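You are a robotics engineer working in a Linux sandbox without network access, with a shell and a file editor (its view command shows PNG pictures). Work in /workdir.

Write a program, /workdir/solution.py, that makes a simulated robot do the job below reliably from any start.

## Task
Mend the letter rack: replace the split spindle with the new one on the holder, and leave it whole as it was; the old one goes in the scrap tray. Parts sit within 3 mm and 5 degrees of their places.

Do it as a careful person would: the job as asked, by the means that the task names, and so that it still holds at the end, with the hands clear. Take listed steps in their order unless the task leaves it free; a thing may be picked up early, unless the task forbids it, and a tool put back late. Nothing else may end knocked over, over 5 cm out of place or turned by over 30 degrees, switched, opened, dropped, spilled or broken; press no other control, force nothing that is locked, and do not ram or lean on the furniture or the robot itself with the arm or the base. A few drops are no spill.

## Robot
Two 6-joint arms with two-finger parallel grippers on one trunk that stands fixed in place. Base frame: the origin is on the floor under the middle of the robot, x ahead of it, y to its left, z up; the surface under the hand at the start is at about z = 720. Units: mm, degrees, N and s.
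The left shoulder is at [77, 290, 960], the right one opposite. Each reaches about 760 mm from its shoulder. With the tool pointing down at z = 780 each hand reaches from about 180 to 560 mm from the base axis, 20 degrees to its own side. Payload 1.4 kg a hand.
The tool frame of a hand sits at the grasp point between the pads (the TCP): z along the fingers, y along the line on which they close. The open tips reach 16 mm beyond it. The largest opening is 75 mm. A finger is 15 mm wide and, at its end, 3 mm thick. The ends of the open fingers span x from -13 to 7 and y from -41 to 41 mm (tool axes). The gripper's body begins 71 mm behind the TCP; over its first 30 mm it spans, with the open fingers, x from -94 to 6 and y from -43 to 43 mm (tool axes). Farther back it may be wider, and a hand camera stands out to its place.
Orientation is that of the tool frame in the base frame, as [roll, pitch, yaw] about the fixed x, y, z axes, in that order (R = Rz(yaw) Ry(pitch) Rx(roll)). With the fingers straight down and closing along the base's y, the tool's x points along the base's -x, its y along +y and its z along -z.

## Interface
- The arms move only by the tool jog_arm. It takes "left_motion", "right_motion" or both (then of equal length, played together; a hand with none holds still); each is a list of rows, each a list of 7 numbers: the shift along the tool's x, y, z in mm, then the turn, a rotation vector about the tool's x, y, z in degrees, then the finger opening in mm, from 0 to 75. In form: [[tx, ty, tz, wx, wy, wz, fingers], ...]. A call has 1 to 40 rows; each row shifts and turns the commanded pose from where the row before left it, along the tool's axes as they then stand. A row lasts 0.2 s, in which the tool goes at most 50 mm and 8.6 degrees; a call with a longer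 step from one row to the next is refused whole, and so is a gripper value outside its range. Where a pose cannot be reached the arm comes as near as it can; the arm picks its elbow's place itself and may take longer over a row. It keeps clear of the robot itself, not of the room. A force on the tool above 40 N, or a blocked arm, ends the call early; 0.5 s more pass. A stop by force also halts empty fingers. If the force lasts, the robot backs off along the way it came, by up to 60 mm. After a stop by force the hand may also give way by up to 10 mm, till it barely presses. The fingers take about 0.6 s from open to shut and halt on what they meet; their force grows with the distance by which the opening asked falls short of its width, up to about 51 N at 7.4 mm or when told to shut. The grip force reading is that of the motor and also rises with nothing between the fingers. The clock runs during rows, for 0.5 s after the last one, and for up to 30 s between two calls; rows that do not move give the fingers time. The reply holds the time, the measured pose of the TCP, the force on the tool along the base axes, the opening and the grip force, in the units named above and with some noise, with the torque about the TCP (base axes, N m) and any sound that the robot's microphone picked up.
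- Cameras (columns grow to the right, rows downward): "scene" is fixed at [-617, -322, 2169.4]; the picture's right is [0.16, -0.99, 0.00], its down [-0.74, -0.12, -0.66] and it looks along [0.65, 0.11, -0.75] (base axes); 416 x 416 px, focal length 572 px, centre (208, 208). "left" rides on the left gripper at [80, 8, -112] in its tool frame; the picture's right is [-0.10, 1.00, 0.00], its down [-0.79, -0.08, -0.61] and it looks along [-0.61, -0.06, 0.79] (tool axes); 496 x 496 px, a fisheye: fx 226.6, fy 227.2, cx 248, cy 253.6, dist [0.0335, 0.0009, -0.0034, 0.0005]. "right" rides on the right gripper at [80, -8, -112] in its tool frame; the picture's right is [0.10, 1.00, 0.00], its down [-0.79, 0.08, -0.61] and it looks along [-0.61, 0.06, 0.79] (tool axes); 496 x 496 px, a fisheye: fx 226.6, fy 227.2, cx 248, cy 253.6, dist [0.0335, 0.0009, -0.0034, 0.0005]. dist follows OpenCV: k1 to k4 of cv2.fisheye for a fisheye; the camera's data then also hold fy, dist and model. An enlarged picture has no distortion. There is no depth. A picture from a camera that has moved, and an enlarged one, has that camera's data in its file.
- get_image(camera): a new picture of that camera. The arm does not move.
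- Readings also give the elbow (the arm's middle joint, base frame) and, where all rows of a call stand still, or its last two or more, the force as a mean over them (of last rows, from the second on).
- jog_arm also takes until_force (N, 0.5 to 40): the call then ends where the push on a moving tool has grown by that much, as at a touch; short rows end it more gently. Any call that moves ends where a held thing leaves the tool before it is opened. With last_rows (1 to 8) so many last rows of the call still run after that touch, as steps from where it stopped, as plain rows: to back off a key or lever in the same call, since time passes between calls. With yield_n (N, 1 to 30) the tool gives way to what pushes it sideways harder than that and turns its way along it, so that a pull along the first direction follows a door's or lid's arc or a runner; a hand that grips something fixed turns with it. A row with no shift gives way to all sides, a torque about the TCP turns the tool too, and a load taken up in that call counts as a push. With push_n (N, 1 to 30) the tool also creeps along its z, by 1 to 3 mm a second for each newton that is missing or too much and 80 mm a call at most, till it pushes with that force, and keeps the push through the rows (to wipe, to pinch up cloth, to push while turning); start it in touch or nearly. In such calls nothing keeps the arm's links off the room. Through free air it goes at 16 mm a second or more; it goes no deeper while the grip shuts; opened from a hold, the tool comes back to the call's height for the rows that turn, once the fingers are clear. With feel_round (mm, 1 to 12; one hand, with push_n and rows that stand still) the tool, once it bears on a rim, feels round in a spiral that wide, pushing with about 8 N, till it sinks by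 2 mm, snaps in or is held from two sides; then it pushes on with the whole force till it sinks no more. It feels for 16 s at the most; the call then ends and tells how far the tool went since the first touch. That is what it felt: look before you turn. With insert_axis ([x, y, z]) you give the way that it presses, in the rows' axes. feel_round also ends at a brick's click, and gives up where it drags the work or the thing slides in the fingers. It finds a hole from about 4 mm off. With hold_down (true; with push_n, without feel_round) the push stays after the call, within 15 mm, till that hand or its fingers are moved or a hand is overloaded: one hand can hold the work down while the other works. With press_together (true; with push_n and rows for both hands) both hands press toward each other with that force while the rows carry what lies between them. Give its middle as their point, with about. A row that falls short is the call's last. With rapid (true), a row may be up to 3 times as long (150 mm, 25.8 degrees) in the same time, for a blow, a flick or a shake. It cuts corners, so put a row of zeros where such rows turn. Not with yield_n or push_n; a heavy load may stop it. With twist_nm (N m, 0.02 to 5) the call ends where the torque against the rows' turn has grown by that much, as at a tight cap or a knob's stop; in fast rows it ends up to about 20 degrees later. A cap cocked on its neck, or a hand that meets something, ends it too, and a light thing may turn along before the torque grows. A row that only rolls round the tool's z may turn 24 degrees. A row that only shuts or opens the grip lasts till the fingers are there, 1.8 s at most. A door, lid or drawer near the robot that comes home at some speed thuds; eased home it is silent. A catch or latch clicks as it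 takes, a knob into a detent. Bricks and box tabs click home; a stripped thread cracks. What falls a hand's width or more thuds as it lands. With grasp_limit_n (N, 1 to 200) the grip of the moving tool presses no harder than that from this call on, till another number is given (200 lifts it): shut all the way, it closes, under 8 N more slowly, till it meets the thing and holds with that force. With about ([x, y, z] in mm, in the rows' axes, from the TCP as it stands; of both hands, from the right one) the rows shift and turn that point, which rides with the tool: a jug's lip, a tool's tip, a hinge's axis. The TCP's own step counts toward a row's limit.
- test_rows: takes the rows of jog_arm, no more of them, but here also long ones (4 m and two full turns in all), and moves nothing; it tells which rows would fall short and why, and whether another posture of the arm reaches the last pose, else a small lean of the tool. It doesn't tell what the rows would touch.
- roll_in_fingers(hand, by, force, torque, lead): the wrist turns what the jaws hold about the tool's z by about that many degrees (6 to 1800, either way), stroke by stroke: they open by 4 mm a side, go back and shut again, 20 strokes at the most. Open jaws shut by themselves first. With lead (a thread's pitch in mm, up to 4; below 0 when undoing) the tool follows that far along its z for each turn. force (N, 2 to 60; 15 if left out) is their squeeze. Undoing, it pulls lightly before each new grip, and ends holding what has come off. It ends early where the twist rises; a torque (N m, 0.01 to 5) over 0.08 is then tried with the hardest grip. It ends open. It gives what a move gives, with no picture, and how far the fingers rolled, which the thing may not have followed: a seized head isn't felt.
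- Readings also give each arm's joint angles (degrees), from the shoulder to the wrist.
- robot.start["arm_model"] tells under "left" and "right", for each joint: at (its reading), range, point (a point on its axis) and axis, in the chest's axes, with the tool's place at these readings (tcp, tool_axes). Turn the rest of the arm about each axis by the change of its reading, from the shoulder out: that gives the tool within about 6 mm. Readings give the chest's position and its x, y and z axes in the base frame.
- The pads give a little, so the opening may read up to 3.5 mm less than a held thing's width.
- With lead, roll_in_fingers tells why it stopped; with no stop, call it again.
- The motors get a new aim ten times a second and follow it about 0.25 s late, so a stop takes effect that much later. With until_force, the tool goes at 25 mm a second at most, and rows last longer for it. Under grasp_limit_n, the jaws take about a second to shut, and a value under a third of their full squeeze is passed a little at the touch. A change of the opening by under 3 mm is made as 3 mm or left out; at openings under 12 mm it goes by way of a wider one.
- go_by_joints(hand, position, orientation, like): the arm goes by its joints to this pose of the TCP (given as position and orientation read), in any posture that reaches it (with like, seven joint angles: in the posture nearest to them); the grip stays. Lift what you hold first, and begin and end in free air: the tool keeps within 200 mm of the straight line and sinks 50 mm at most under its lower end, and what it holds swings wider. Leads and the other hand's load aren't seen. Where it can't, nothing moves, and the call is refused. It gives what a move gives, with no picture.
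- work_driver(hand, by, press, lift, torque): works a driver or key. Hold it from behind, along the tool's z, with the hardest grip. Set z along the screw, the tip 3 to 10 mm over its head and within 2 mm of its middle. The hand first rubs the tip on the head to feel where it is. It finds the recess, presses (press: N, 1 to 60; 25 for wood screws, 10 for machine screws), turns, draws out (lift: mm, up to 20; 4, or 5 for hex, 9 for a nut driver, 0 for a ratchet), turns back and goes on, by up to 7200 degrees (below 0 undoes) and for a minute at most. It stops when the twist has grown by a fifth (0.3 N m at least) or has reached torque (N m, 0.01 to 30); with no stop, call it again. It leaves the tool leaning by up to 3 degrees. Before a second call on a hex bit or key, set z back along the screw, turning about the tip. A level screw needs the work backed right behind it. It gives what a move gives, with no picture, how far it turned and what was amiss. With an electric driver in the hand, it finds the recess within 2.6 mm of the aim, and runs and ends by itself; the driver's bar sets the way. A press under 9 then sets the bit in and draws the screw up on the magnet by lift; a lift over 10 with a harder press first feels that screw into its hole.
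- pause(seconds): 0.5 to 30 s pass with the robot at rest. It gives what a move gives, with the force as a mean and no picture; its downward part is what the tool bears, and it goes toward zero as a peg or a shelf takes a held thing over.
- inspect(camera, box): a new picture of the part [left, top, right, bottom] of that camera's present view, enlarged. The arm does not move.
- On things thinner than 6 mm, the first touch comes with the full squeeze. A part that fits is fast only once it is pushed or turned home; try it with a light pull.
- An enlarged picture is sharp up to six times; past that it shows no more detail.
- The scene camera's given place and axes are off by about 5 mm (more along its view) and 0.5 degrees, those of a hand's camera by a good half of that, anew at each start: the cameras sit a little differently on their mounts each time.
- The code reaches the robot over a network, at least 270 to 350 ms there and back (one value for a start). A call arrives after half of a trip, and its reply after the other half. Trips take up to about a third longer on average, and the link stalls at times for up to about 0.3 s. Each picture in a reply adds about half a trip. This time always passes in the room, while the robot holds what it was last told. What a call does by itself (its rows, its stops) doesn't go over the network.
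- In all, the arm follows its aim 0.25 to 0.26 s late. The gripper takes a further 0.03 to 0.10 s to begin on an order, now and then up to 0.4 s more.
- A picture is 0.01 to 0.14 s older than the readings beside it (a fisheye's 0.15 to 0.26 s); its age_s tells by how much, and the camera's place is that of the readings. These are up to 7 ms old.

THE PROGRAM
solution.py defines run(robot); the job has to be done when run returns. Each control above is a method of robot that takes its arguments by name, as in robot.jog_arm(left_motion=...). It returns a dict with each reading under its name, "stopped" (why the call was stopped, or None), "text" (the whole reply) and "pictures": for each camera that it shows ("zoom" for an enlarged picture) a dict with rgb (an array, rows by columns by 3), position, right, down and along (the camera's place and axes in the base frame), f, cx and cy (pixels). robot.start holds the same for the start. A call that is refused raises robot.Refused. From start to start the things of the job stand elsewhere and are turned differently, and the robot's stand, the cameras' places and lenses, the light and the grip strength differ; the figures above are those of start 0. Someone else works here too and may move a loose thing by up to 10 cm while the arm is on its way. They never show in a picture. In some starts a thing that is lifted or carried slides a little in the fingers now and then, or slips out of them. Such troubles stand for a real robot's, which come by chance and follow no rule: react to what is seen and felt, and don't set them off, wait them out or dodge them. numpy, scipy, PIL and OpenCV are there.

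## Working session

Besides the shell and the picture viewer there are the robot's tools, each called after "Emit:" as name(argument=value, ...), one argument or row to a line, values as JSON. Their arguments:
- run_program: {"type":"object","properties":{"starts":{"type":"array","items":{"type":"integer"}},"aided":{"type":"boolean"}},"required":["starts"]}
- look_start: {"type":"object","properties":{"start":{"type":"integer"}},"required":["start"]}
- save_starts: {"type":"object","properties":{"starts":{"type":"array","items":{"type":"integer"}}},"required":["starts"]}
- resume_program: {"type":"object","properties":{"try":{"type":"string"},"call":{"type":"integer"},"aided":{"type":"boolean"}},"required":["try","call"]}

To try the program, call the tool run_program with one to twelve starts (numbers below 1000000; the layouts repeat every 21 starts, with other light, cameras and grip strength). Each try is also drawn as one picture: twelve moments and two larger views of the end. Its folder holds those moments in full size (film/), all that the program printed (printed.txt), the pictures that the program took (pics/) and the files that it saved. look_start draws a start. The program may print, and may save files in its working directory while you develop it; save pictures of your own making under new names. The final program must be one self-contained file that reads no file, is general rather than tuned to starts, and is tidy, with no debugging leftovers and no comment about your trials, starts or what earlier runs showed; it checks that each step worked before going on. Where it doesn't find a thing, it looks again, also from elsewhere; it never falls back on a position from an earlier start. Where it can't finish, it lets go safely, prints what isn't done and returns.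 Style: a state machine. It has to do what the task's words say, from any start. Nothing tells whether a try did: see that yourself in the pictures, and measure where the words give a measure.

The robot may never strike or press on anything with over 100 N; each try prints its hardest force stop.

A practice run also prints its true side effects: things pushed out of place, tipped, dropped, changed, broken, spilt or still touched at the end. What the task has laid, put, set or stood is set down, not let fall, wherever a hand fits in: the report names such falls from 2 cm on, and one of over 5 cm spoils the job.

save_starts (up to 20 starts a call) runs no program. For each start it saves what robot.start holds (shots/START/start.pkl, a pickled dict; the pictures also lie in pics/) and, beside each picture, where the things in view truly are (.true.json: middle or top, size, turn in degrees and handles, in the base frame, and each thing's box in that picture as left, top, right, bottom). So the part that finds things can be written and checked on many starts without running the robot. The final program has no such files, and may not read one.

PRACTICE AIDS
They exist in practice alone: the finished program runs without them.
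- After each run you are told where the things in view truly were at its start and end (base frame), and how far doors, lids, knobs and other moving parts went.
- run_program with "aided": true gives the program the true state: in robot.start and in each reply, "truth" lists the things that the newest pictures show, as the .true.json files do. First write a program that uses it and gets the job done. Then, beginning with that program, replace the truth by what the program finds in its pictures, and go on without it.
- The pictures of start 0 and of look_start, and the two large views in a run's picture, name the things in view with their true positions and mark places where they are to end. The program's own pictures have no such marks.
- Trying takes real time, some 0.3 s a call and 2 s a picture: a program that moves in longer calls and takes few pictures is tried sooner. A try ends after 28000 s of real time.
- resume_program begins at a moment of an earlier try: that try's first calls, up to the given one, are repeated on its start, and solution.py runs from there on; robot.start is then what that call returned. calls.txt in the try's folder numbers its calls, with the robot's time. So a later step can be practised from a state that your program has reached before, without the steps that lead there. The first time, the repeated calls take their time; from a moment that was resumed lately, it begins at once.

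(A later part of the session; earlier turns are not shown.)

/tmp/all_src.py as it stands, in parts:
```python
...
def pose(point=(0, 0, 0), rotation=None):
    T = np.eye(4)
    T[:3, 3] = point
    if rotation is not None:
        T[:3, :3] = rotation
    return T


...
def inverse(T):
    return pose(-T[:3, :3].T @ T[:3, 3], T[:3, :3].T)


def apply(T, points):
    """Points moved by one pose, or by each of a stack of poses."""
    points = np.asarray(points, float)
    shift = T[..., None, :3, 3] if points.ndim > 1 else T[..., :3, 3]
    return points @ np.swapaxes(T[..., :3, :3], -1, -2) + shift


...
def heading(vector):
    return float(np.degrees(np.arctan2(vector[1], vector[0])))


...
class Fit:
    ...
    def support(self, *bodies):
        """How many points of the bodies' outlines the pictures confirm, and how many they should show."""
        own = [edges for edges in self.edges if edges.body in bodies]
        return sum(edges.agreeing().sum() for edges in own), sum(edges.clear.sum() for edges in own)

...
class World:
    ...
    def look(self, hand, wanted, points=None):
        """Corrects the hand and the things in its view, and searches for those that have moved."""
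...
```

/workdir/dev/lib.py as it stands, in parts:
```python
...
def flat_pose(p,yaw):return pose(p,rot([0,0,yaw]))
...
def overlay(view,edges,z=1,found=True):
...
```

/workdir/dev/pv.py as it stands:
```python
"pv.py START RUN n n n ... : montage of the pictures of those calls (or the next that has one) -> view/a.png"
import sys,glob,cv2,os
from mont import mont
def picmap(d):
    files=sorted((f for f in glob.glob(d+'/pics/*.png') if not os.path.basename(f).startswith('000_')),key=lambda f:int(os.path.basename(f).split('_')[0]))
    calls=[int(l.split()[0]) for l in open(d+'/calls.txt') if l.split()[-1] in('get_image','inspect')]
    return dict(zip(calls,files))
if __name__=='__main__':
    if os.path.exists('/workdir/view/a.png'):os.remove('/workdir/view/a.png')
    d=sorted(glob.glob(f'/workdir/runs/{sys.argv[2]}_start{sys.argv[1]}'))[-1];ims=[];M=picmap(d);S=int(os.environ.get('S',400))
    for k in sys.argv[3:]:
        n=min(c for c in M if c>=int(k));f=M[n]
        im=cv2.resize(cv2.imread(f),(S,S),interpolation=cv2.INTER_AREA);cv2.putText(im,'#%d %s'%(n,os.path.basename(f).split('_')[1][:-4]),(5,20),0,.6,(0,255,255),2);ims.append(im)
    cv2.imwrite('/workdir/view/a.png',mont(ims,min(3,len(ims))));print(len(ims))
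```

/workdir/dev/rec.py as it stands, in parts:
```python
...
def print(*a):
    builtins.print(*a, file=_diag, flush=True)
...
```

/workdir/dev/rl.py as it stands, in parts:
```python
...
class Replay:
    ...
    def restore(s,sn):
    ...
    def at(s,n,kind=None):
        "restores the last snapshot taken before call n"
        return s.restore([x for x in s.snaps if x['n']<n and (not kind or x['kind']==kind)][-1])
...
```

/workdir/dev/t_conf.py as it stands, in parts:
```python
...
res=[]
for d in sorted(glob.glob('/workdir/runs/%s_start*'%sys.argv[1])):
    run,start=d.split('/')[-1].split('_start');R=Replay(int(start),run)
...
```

View /workdir/view/a.png

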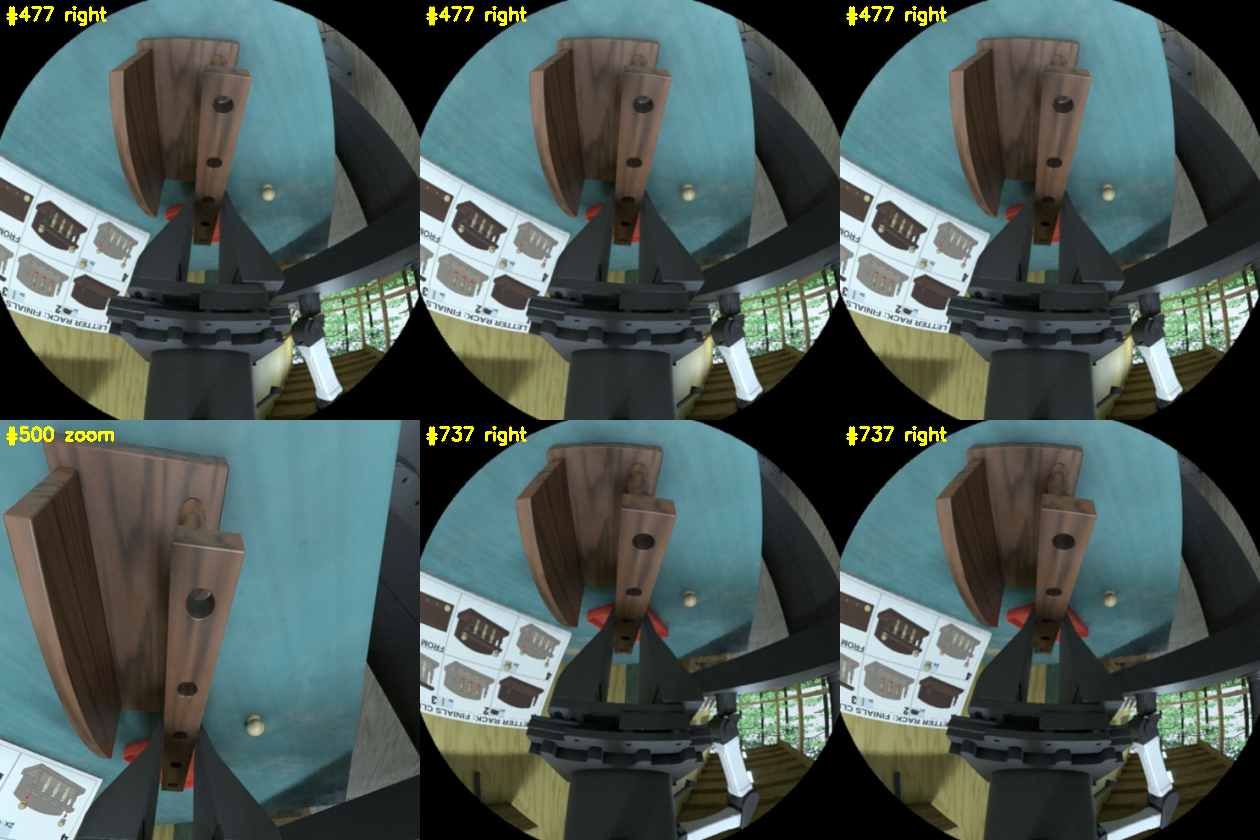

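```bash
cd /workdir/dev; cat > t_rail.py <<'E'
from rl import *
def rel(start,run,verbose=False):
    R=Replay(start,run);W=R.W
    for sn in R.snaps:
        if sn['kind']!='look':continue
        h,wanted,pts=R.restore(sn)
        if not(h.held is W.rail and W.rack in wanted and pts is not None):continue
        f=W.look(h,wanted,pts)
        tr=R.L[sn['n']][2].get('truth');th={}
        tr=tr['things'] if isinstance(tr,dict) else tr
        for t in tr:th.setdefault(t['name'],t)
        if 'top rail' not in th or 'letter rack' not in th:print('no truth',list(th));continue
        if verbose:print(th['top rail'],th['letter rack']);verbose=False
        rk=flat_pose(th['letter rack']['centre'],th['letter rack']['yaw'])@pose([0,-28.25,-52])
        p=apply(inverse(rk),th['top rail']['centre']);yaw=(th['top rail']['yaw']-th['letter rack']['yaw']+90)%180-90
        T=inverse(W.rack.world)@W.rail.world;e=apply(T,W.rail.centre)
        print(start,sn['n'],h.name[0],'true',p.round(1),round(yaw,1),'est',e.round(1),round((heading(T[:3,0])+90)%180-90,1),'err',(e-p).round(1),'cam x %.0f'%apply(inverse(W.rack.world),h.camera.point)[0],'rack %d/%d'%f.support(W.rack))
if __name__=='__main__':rel(45,'026',True)
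E
python3 t_rail.py
```

```text
{'name': 'top rail', 'centre': [455.0, -12.0, 834.0], 'size': [178.0, 20.0, 12.0], 'yaw': -78.0, 'tilt': 0, 'foot_top_z': [828.0, 840.0]} {'name': 'letter rack', 'centre': [483.0, -5.0, 772.0], 'size': [185.0, 88.0, 104.0], 'yaw': -78.0, 'tilt': 0, 'foot_top_z': [720.0, 824.0]}
45 192 r true [  1.   -0.6 114. ] 0.0 est [ -0.2  -0.8 113.6] 0.0 err [-1.2 -0.2 -0.4] cam x 97 rack 210/279
45 247 l true [ -0.4  -2.3 133. ] 0.0 est [  0.   -3.7 124.4] -0.3 err [ 0.4 -1.4 -8.6] cam x -102 rack 245/297
45 446 r true [  2.2   0.2 122. ] 0.0 est [ -1.3   0.2 122. ] 0.1 err [-3.5  0.1 -0. ] cam x 117 rack 298/412
45 476 r true [  4.2  -0.2 112. ] -1.0 est [  0.9  -0.1 111.6] -0.3 err [-3.3  0.2 -0.4] cam x 119 rack 290/422
45 498 r true [  3.8  -2.2 109. ] 0.0 est [  0.2  -1.5 108.5] 0.1 err [-3.5  0.7 -0.5] cam x 120 rack 299/431
45 515 r true [  5.1  -0.4 110. ] 0.0 est [  1.    0.4 109. ] 0.3 err [-4.2  0.8 -1. ] cam x 122 rack 302/435
45 536 r true [  4.9  -1.4 111. ] 0.0 est [  1.   -0.5 110.3] -0.1 err [-4.   0.9 -0.7] cam x 123 rack 310/438
45 559 r true [  3.  -1. 110.] -1.0 est [ -0.7  -0.8 109.3] -0.1 err [-3.7  0.2 -0.7] cam x 123 rack 294/404
45 586 r true [  5.1  -0.4 109. ] 0.0 est [  0.7  -0.3 108.8] 0.0 err [-4.5  0.2 -0.2] cam x 125 rack 314/406
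45 601 r true [  3.  -1. 120.] 0.0 est [ -1.3  -0.4 119.8] 0.2 err [-4.3  0.6 -0.2] cam x 125 rack 325/368
45 628 r true [  6.3   0.3 112. ] -1.0 est [  1.8   0.9 111.6] -0.2 err [-4.5  0.6 -0.4] cam x 128 rack 302/400
45 648 r true [  4.   -1.2 110. ] 0.0 est [ -1.2  -0.8 109.3] 0.2 err [-5.1  0.5 -0.7] cam x 127 rack 289/356
45 670 r true [  4.2  -0.2 110. ] 0.0 est [ -1.1  -0.6 109.1] 0.1 err [-5.2 -0.3 -0.9] cam x 129 rack 287/348
45 697 r true [  5.9  -1.6 109. ] 0.0 est [  0.2  -1.2 108.8] 0.0 err [-5.7  0.5 -0.2] cam x 132 rack 285/350
45 716 r true [  6.3   0.3 109. ] 0.0 est [  0.5  -0.1 108.9] 0.0 err [-5.9 -0.4 -0.1] cam x 133 rack 289/350
45 736 r true [  6.1  -0.7 110. ] -1.0 est [  0.   -0.7 109.1] -0.1 err [-6.1 -0.  -0.9] cam x 134 rack 280/341
45 814 r true [  3.  -1. 124.] 0.0 est [ -0.5  -1.2 124.1] -0.0 err [-3.5 -0.2  0.1] cam x 100 rack 281/334
45 838 r true [  4.4   0.7 110. ] 0.0 est [  1.5  -0.1 109.8] -0.1 err [-2.9 -0.8 -0.2] cam x 100 rack 286/340
45 857 r true [  2.8  -2.  111. ] 0.0 est [  2.2  -2.  110.4] -0.3 err [-0.6  0.  -0.6] cam x 103 rack 188/344
45 879 r true [  2.   -0.8 109. ] 0.0 est [  0.7  -1.3 109.4] 0.1 err [-1.3 -0.5  0.4] cam x 103 rack 195/354
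```

```bash
cd /workdir/dev; python3 - <<'E'
from rl import *
R=Replay(45,'026');W=R.W;ims=[]
for n in (447,737):
    h,wanted,pts=R.at(n,'look');f=W.look(h,wanted,pts)
    v=f.edges[-1].view;ims.append(overlay(v,f.edges,z=2)[:760,150:800])
cv2.imwrite('/workdir/view/a.png',np.hstack(ims));print('ok')
E
cat > t_rail_all.py <<'E'
from t_rail import *
for d in sorted(glob.glob('/workdir/runs/%s_start*'%sys.argv[1])):
    run,start=d.split('/')[-1].split('_start')
    if start!='45':
        try:rel(int(start),run)
        except Exception as e:print(start,'x',repr(e)[:50])
E
(python3 t_rail_all.py 025 > /tmp/r25.txt 2>&1 & python3 t_rail_all.py 026 > /tmp/r26.txt 2>&1; wait); cat /tmp/r25.txt /tmp/r26.txt | awk '{print}' | sed 's/true.*est/est/' | cut -c1-120
```

```text
ok
13 162 l est [ -0.5  -0.6 113.3] -0.3 err [-1.  -0.6 -1.7] cam x -125 rack 363/411
13 380 r est [ -2.1  -0.3 122.5] 0.1 err [ 0.5  0.4 -0.5] cam x 115 rack 356/414
22 176 r est [ -1.7   0.8 117.6] -0.6 err [-0.8 -0.3  1.6] cam x 118 rack 365/412
22 413 r est [ -0.5  -1.8 123.6] -0.0 err [ 1.4 -0.   0.6] cam x 152 rack 333/382
25 195 r est [ -0.2  -0.5 114.6] 0.1 err [-0.3 -0.4 -0.4] cam x -80 rack 266/360
25 366 r est [ -0.4   0.9 122.1] 0.1 err [ 0.3  0.3 -0.9] cam x -80 rack 258/359
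28 183 l est [  0.4   0.7 114.9] 0.3 err [-0.1  0.4 -1.1] cam x -131 rack 302/354
28 352 l est [  1.1   0.2 121.9] -0.2 err [-0.4  0.9 -0.1] cam x 60 rack 388/412
31 181 l est [  0.2   0.9 114.6] -0.0 err [ 0.  -0.1 -0.4] cam x -100 rack 293/325
31 348 l est [  0.6  -0.5 120.7] -0.2 err [-0.9  0.6 -0.3] cam x -100 rack 226/266
32 184 r est [  0.5  -0.1 114.3] 0.2 err [ 0.3 -0.5 -0.7] cam x -84 rack 344/379
32 224 r est [  0.7   0.4 115. ] 0.3 err [-0.5 -0.2 -0. ] cam x -123 rack 298/404
32 422 r est [  0.1  -0.6 121.2] -0.0 err [ 3.9 -0.8  0.2] cam x -124 rack 343/511
32 445 r est [ -0.9   0.5 111.8] 0.1 err [ 3.3 -0.7 -0.2] cam x -125 rack 359/518
32 469 r est [ -0.4  -1.9 110.9] 0.0 err [ 3.  -0.2 -0.1] cam x -125 rack 261/411
32 496 r est [ -4.3  -2.5 110.9] 0.5 err [ 1.3 -1.3  0.9] cam x -129 rack 259/425
32 524 r est [  0.2   2.5 112.7] 0.2 err [ 0.7 -0.8 -0.3] cam x -128 rack 309/528
33 188 l est [  0.3  -0.1 114.1] -0.2 err [-0.8 -1.1  0.1] cam x -75 rack 243/301
33 450 l est [ -1.4   2.1 122.6] 0.0 err [0.2 0.2 1.6] cam x -75 rack 229/274
34 185 l est [  0.9   0.1 114.6] -0.1 err [ 1.3 -0.1 -0.4] cam x -98 rack 213/273
34 367 l est [ -0.6  -0.3 122.3] 0.0 err [-1.1  0.6  1.3] cam x -157 rack 238/338
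6 183 l est [  0.1   0.5 114.6] 0.3 err [1.1 0.3 0.6] cam x -137 rack 311/376
6 217 l est [  0.5   0.8 116.7] 0.2 err [-0.1  0.6  0.7] cam x -136 rack 311/374
6 449 l est [ -0.3  -2.8 111.2] -0.1 err [-0.7 -0.   0.2] cam x -124 rack 378/414
8 169 l est [  0.5   0.8 115.6] 0.0 err [ 0.2 -0.1 -0.4] cam x -75 rack 285/308
8 521 l est [ -0.3   0.5 121.4] 0.1 err [0.3 0.  0.4] cam x -78 rack 282/304
35 169 r est [ -1.3  -0.5 116.8] 0.1 err [-0.1 -0.9 -0.2] cam x 99 rack 241/269
35 204 r est [ -1.2   0.  114.5] -0.1 err [-0.3 -1.3 -0.5] cam x 97 rack 247/276
35 377 r est [ -0.8  -0.9 117.5] 0.1 err [ 0.7 -0.4 -0.5] cam x 81 rack 279/306
36 246 r est [  0.2  -0.9 118.2] -0.2 err [ 0.7 -0.8  0.2] cam x 116 rack 357/412
36 414 r est [  0.7  -1.9 120.4] -0.2 err [ 0.1 -0.1  0.4] cam x 116 rack 345/412
37 166 r est [ -0.    0.2 113.8] -0.2 err [-0.5 -1.  -0.2] cam x 78 rack 302/314
37 338 r est [ -1.4   1.1 124.4] 0.0 err [ 0.1 -0.2  0.4] cam x 81 rack 282/297
38 177 l est [  0.4   0.7 115. ] 0.2 err [-0.   0.2 -0. ] cam x -77 rack 280/295
38 344 l est [  0.5   1.3 125.2] -0.2 err [-0.2 -0.5  0.2] cam x -77 rack 262/282
39 194 l est [  0.8   0.2 113.6] 0.0 err [ 0.  -0.9 -0.4] cam x -80 rack 283/301
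39 230 l est [ -0.7   0.3 114.6] 0.1 err [ 0.4  0.5 -0.4] cam x 103 rack 374/427
39 441 l est [ -1.2   1.2 123.7] -0.4 err [-0.   0.4  0.7] cam x -122 rack 304/339
40 277 l est [  0.7  -0.  116.3] 0.4 err [ 0.1 -1.2 -0.7] cam x -98 rack 239/271
40 437 l est [ -0.4  -1.9 121.2] -0.1 err [-0.7  1.  -0.8] cam x -98 rack 245/267
41 189 l est [  0.7   0.5 113.3] -0.0 err [-0.  -0.6 -0.7] cam x -78 rack 303/318
41 221 l est [ -1.1   0.7 115.2] -0.7 err [-0.   0.9  0.2] cam x -102 rack 301/327
42 177 l est [  0.4  -0.1 116.5] -0.1 err [-0.6  0.1 -0.5] cam x -84 rack 286/298
42 492 l est [ -0.2   0.3 116.6] -0.0 err [ 0.1 -0.3  0.6] cam x -73 rack 238/249
44 179 r est [ -0.4   0.8 116.4] 0.1 err [-0.1  0.2  0.4] cam x -78 rack 331/365
8 176 l est [  0.1   1.  117. ] -0.0 err [-0.2  0.1 -0. ] cam x -76 rack 281/303
```

View /workdir/view/a.png

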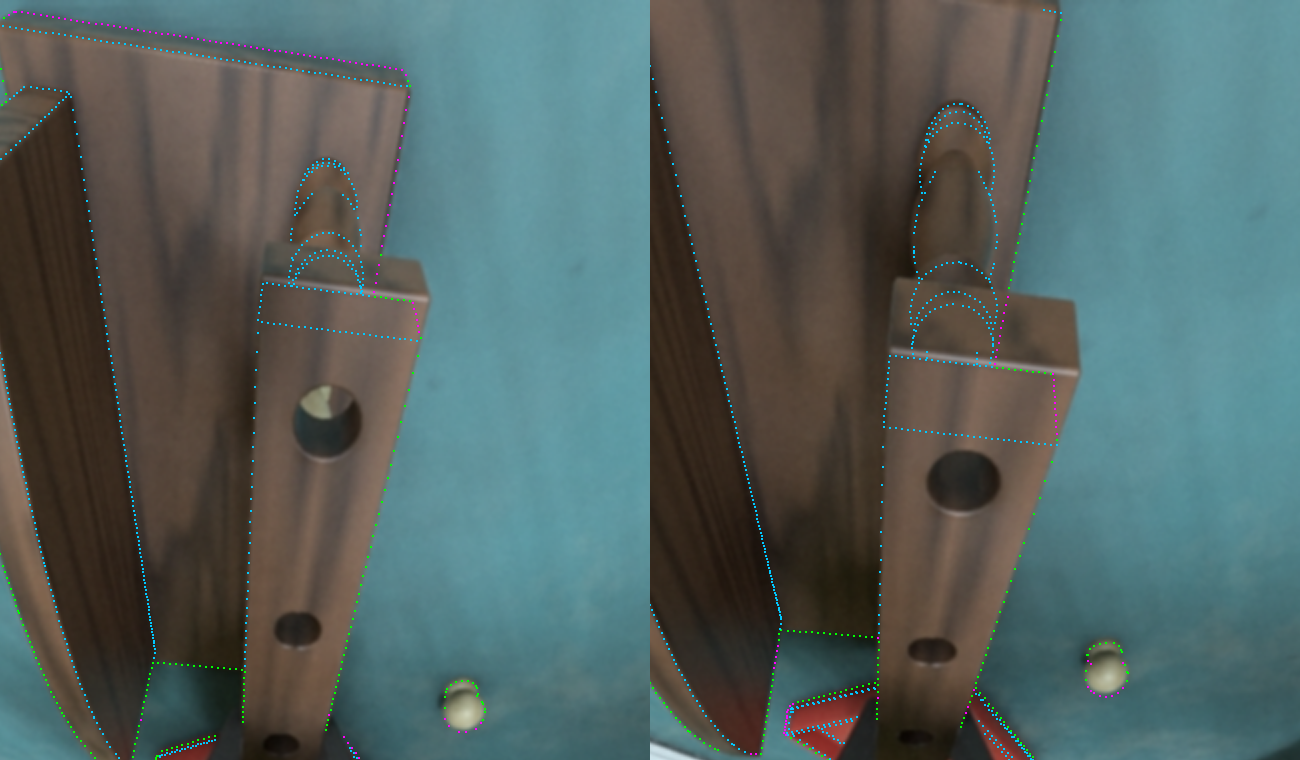

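```bash
cd /workdir; sed -n 1,113p src/20_solids.py; cat src/45_search.py
```

```text
# ----------------------------------------------------------------------------
# Solids, for seeing and for keeping clear
# ----------------------------------------------------------------------------

TABLE, DARK, PALE, GREY, RED, PAPER, WALL, WORN = range(8)


class Block:
    """The convex hull of some corners."""

    def __init__(self, corners, colour):
        corners = np.asarray(corners, float)
        hull = ConvexHull(corners)
        self.colour = colour
        self.planes = np.unique(hull.equations.round(6), axis=0)
        edges = []
        for i, neighbours in enumerate(hull.neighbors):
            for j in neighbours[neighbours > i]:
                if hull.equations[i, :3] @ hull.equations[j, :3] < 0.9999:
                    ends = corners[np.intersect1d(hull.simplices[i], hull.simplices[j])]
                    edges.append((ends, hull.equations[[i, j]]))
        self.edges = np.array([ends for ends, _ in edges])
        self.sides = np.array([sides for _, sides in edges])
        self.cloud = np.unique(np.concatenate(
            [np.linspace(a, b, 2 + int(norm(b - a) / 60)) for a, b in self.edges]).round(3), axis=0)

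    @classmethod
    def box(cls, xs, ys, zs, colour):
        return cls(list(itertools.product(xs, ys, zs)), colour)

    def hit(self, eye, rays):
        """Distance along each ray to the surface, infinite for a miss."""
        rate = rays @ self.planes[:, :3].T
        reach = -(self.planes[:, :3] @ eye + self.planes[:, 3]) / np.where(rate == 0, 1e-12, rate)
        enter = np.where(rate < 0, reach, -np.inf).max(1)
        leave = np.where(rate >= 0, reach, np.inf).min(1)
        return np.where((enter < leave) & (enter > 0), enter, np.inf)

    def outline(self, eye):
        """Line pieces that may show as edges from the eye."""
        facing = self.sides[..., :3] @ eye + self.sides[..., 3] > 0
        sharp = (self.sides[:, 0, :3] * self.sides[:, 1, :3]).sum(1) < 0.5
        return self.edges[facing.any(1) & (sharp | ~facing.all(1))]

    def distance(self, points):
        return (points @ self.planes[:, :3].T + self.planes[:, 3]).max(-1)


class Turned:
    """A solid of revolution about z, from (height, radius) pairs, moved along x."""

    def __init__(self, profile, colour, x=0.0):
        self.z, self.r = np.array(profile, float).T
        self.colour = colour
        self.origin = np.array([x, 0.0, 0.0])
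        rising = np.diff(self.z) > 0
        self.cones = np.array([self.z[:-1], self.z[1:], self.r[:-1], self.r[1:]])[:, rising]
        self.hull = np.array([[self.z[0]], [self.z[-1]], [self.r.max()], [self.r.max()]])
        self.slopes = np.r_[np.pi / 2, np.arctan2(np.diff(self.r), np.diff(self.z)), -np.pi / 2]
        turn = np.radians(np.arange(0, 361, 15))
        rims = np.stack([np.outer(self.r, np.cos(turn)), np.outer(self.r, np.sin(turn)),
                         np.outer(self.z, np.ones_like(turn))], -1)
        self.rims = np.stack([rims[:, :-1], rims[:, 1:]], 2)
        cloud = np.array([(x + r * np.cos(a), r * np.sin(a), z) for z, r in profile for a in turn[:-1:3]])
        self.cloud = cloud[ConvexHull(cloud).vertices]

    @staticmethod
    def _hit_cones(cones, eye, rays):
        z0, z1, r0, r1 = cones
        rise = np.where(rays[:, 2:] == 0, 1e-12, rays[:, 2:])
        low, high = np.sort([(z0 - eye[2]) / rise, (z1 - eye[2]) / rise], axis=0)
        slope = (r1 - r0) / (z1 - z0)
        radius = r0 + slope * (eye[2] - z0)
        a = (rays[:, :2] ** 2).sum(1)[:, None] - (slope * rise) ** 2
        b = (rays[:, :2] @ eye[:2])[:, None] - radius * slope * rise
        c = eye[:2] @ eye[:2] - radius ** 2
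        square = b * b - a * c
        side = c / (np.sqrt(np.maximum(square, 0)) - b + 1e-12)
        t = np.where((square > 0) & (side >= low) & (side <= high), side, np.inf)
        t = np.where((a * low + 2 * b) * low + c <= 0, low, t)
        return np.where(t > 0, t, np.inf).min(1)

    def hit(self, eye, rays):
        eye = eye - self.origin
        t = self._hit_cones(self.hull, eye, rays)
        near = np.isfinite(t)
        t[near] = self._hit_cones(self.cones, eye, rays[near])
        return t

    def outline(self, eye):
        eye = eye - self.origin
        z0, z1, r0, r1 = self.cones
        cosine = (r0 + (r1 - r0) / (z1 - z0) * (eye[2] - z0)) / max(norm(eye[:2]), 1e-6)
        middles = self.rims.mean(2)
        sight = eye - middles
        outward = (sight * unit(middles * [1, 1, 0])).sum(-1)
        below, above = (outward * np.cos(slope[:, None]) > sight[..., 2] * np.sin(slope[:, None])
                        for slope in (self.slopes[:-1], self.slopes[1:]))
        bend = -np.diff(self.slopes)[:, None]
        pieces = [self.rims[(bend > 0) & (below != above) | (bend > 0.4) & below]]
        for sign in (1, -1):
            turn = np.arctan2(eye[1], eye[0]) + sign * np.arccos(np.clip(cosine, -1, 1))
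            ends = [np.stack([r * np.cos(turn), r * np.sin(turn), z], 1) for z, r in ((z0, r0), (z1, r1))]
            pieces.append(np.stack(ends, 1)[np.abs(cosine) < 1])
        return np.concatenate(pieces) + self.origin

    def distance(self, points):
        points = points - self.origin
        out = norm(points[..., :2]) - np.interp(points[..., 2], self.z, self.r)
        over = np.maximum(self.z[0] - points[..., 2], points[..., 2] - self.z[-1])
        return np.where((out > 0) & (over > 0), np.hypot(out, over), np.maximum(out, over))


class Search:
    """Finds poses in which a group of bodies covers a patch of its colour on the table."""

    CANVAS = 72

    def __init__(self, view, bodies, hiding):
        self.view = view
        root, colour = inverse(bodies[0].world), bodies[0].colour
        self.clouds = [apply(root @ body.world, solid.cloud)
                       for body in bodies for solid in body.solids if solid.colour == colour]
        grounds = [TABLE, RED, DARK] if colour in (PALE, WORN) else [TABLE]
        hiding = [body for body in hiding if body.colour not in grounds]
        self.odds = (view.shares[..., colour] - view.shares[..., grounds].sum(-1)) * view.open_pixels(hiding)

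    def _mean_odds(self, poses, points):
        pixels = np.clip(self.view.pixels(apply(poses, points)).round(), 0, self.view.size - 1).astype(int)
        return self.odds[pixels[..., 1], pixels[..., 0]].mean(-1)

    def contrast(self, poses):
        """How much more the silhouette has of the colour than the band round it, up to 2."""
        pixels = self.view.pixels(apply(poses, np.concatenate(self.clouds))).clip(-3000, 3000)
        cuts = np.cumsum([len(cloud) for cloud in self.clouds])[:-1]
        shape, scores = (self.CANVAS, self.CANVAS), []
        for spots in pixels:
            low, high = spots.min(0), spots.max(0)
            scale = 0.8 * self.CANVAS / max((high - low).max(), 1.0)
            shift = self.CANVAS / 2 - scale * (low + high) / 2
            odds = cv2.warpAffine(self.odds, np.c_[scale * np.eye(2), shift], shape)
            inside = np.zeros(shape, np.uint8)
            for corners in np.split(np.int32(16 * (spots * scale + shift)), cuts):
                cv2.fillConvexPoly(inside, cv2.convexHull(corners), 1, shift=4)
            band = cv2.dilate(inside, np.ones((11, 11))) - inside
            scores.append(cv2.mean(odds, inside)[0] - cv2.mean(odds, band)[0])
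        return np.array(scores)

    def _climb(self, T, step, turn):
        for _ in range(14):
            moves = [(x * step, y * step, 0) for x, y in grid((-1, 0, 1), (-1, 0, 1))]
            poses = [shifted(T, move) for move in moves]
            poses += [pose(T[:3, 3], rot([0, 0, yaw]) @ T[:3, :3]) for yaw in (-turn, turn) if turn]
            scores = self.contrast(np.array(poses))
            if scores.max() <= scores[4]:
                step, turn = step / 2, turn / 2
            T = poses[scores.argmax()]
        return scores.max(), T

    def find(self, rest, period, area):
        """The best few poses within an area, for bodies that lie as in rest and look alike after a period."""
        cloud = apply(rest, np.concatenate(self.clouds))
        low, high = cloud.min(0), cloud.max(0)
        step = np.sqrt(np.prod((high - low)[:2])) / 5
        spots = grid(*(np.arange(a, b, step) for a, b in area))
        cores = np.concatenate([(3 * part[::max(len(part) // 8, 1)] + part.mean(0)) / 4 for part in self.clouds])
        centres = np.array([part.mean(0) for part in self.clouds]) if self.clouds[1:] else cores
        poses = (flat_poses(spots, [yaw], TABLE_Z) @ rest for yaw in range(0, max(period, 1), 15))
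        poses = np.concatenate([some[self._mean_odds(some, centres) > 0.05] for some in poses])
        if not len(poses):
            return []
        around = [(x, y, 0) for x, y in grid(*np.linspace(low - step, high + step, 3).T[:2])]
        around = apply(inverse(rest), np.delete(around, 4, 0))
        merit = self._mean_odds(poses, cores) - self._mean_odds(poses, around)
        poses = poses[np.argsort(-merit)[:400]]
        picked = []
        for T in poses[np.argsort(-self.contrast(poses))]:
            if all(norm(apply(T, self.clouds[0]) - apply(other, self.clouds[0])).mean() > 3 * step
                   for other in picked):
                picked.append(T)
            if len(picked) == 3:
                break
        if period:
            middle = apply(picked[0] @ inverse(rest), (low + high) / 2)
            picked.append(pose(middle) @ turned([0, 0, period / 2]) @ pose(-middle) @ picked[0])
        found = [self._climb(T, step / 2, 8.0 * (period > 0)) for T in picked]
        return [T for contrast, T in found if contrast > max(0.3, max(best for best, _ in found) - 0.5)]
```

```bash
cd /workdir; ls; wc -l src/*.py
```

```text
__pycache__
dev
pics
runs
shots
solution.py
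src
src_023
src_025
src_prev
start0
view
   135 src/10_geom.py
   134 src/20_solids.py
    90 src/25_kinematics.py
   219 src/30_models.py
   259 src/40_vision.py
    76 src/45_search.py
   115 src/60_hand.py
   293 src/65_world.py
   271 src/70_plan.py
   153 src/80_motion.py
   357 src/90_job.py
  2102 total
```

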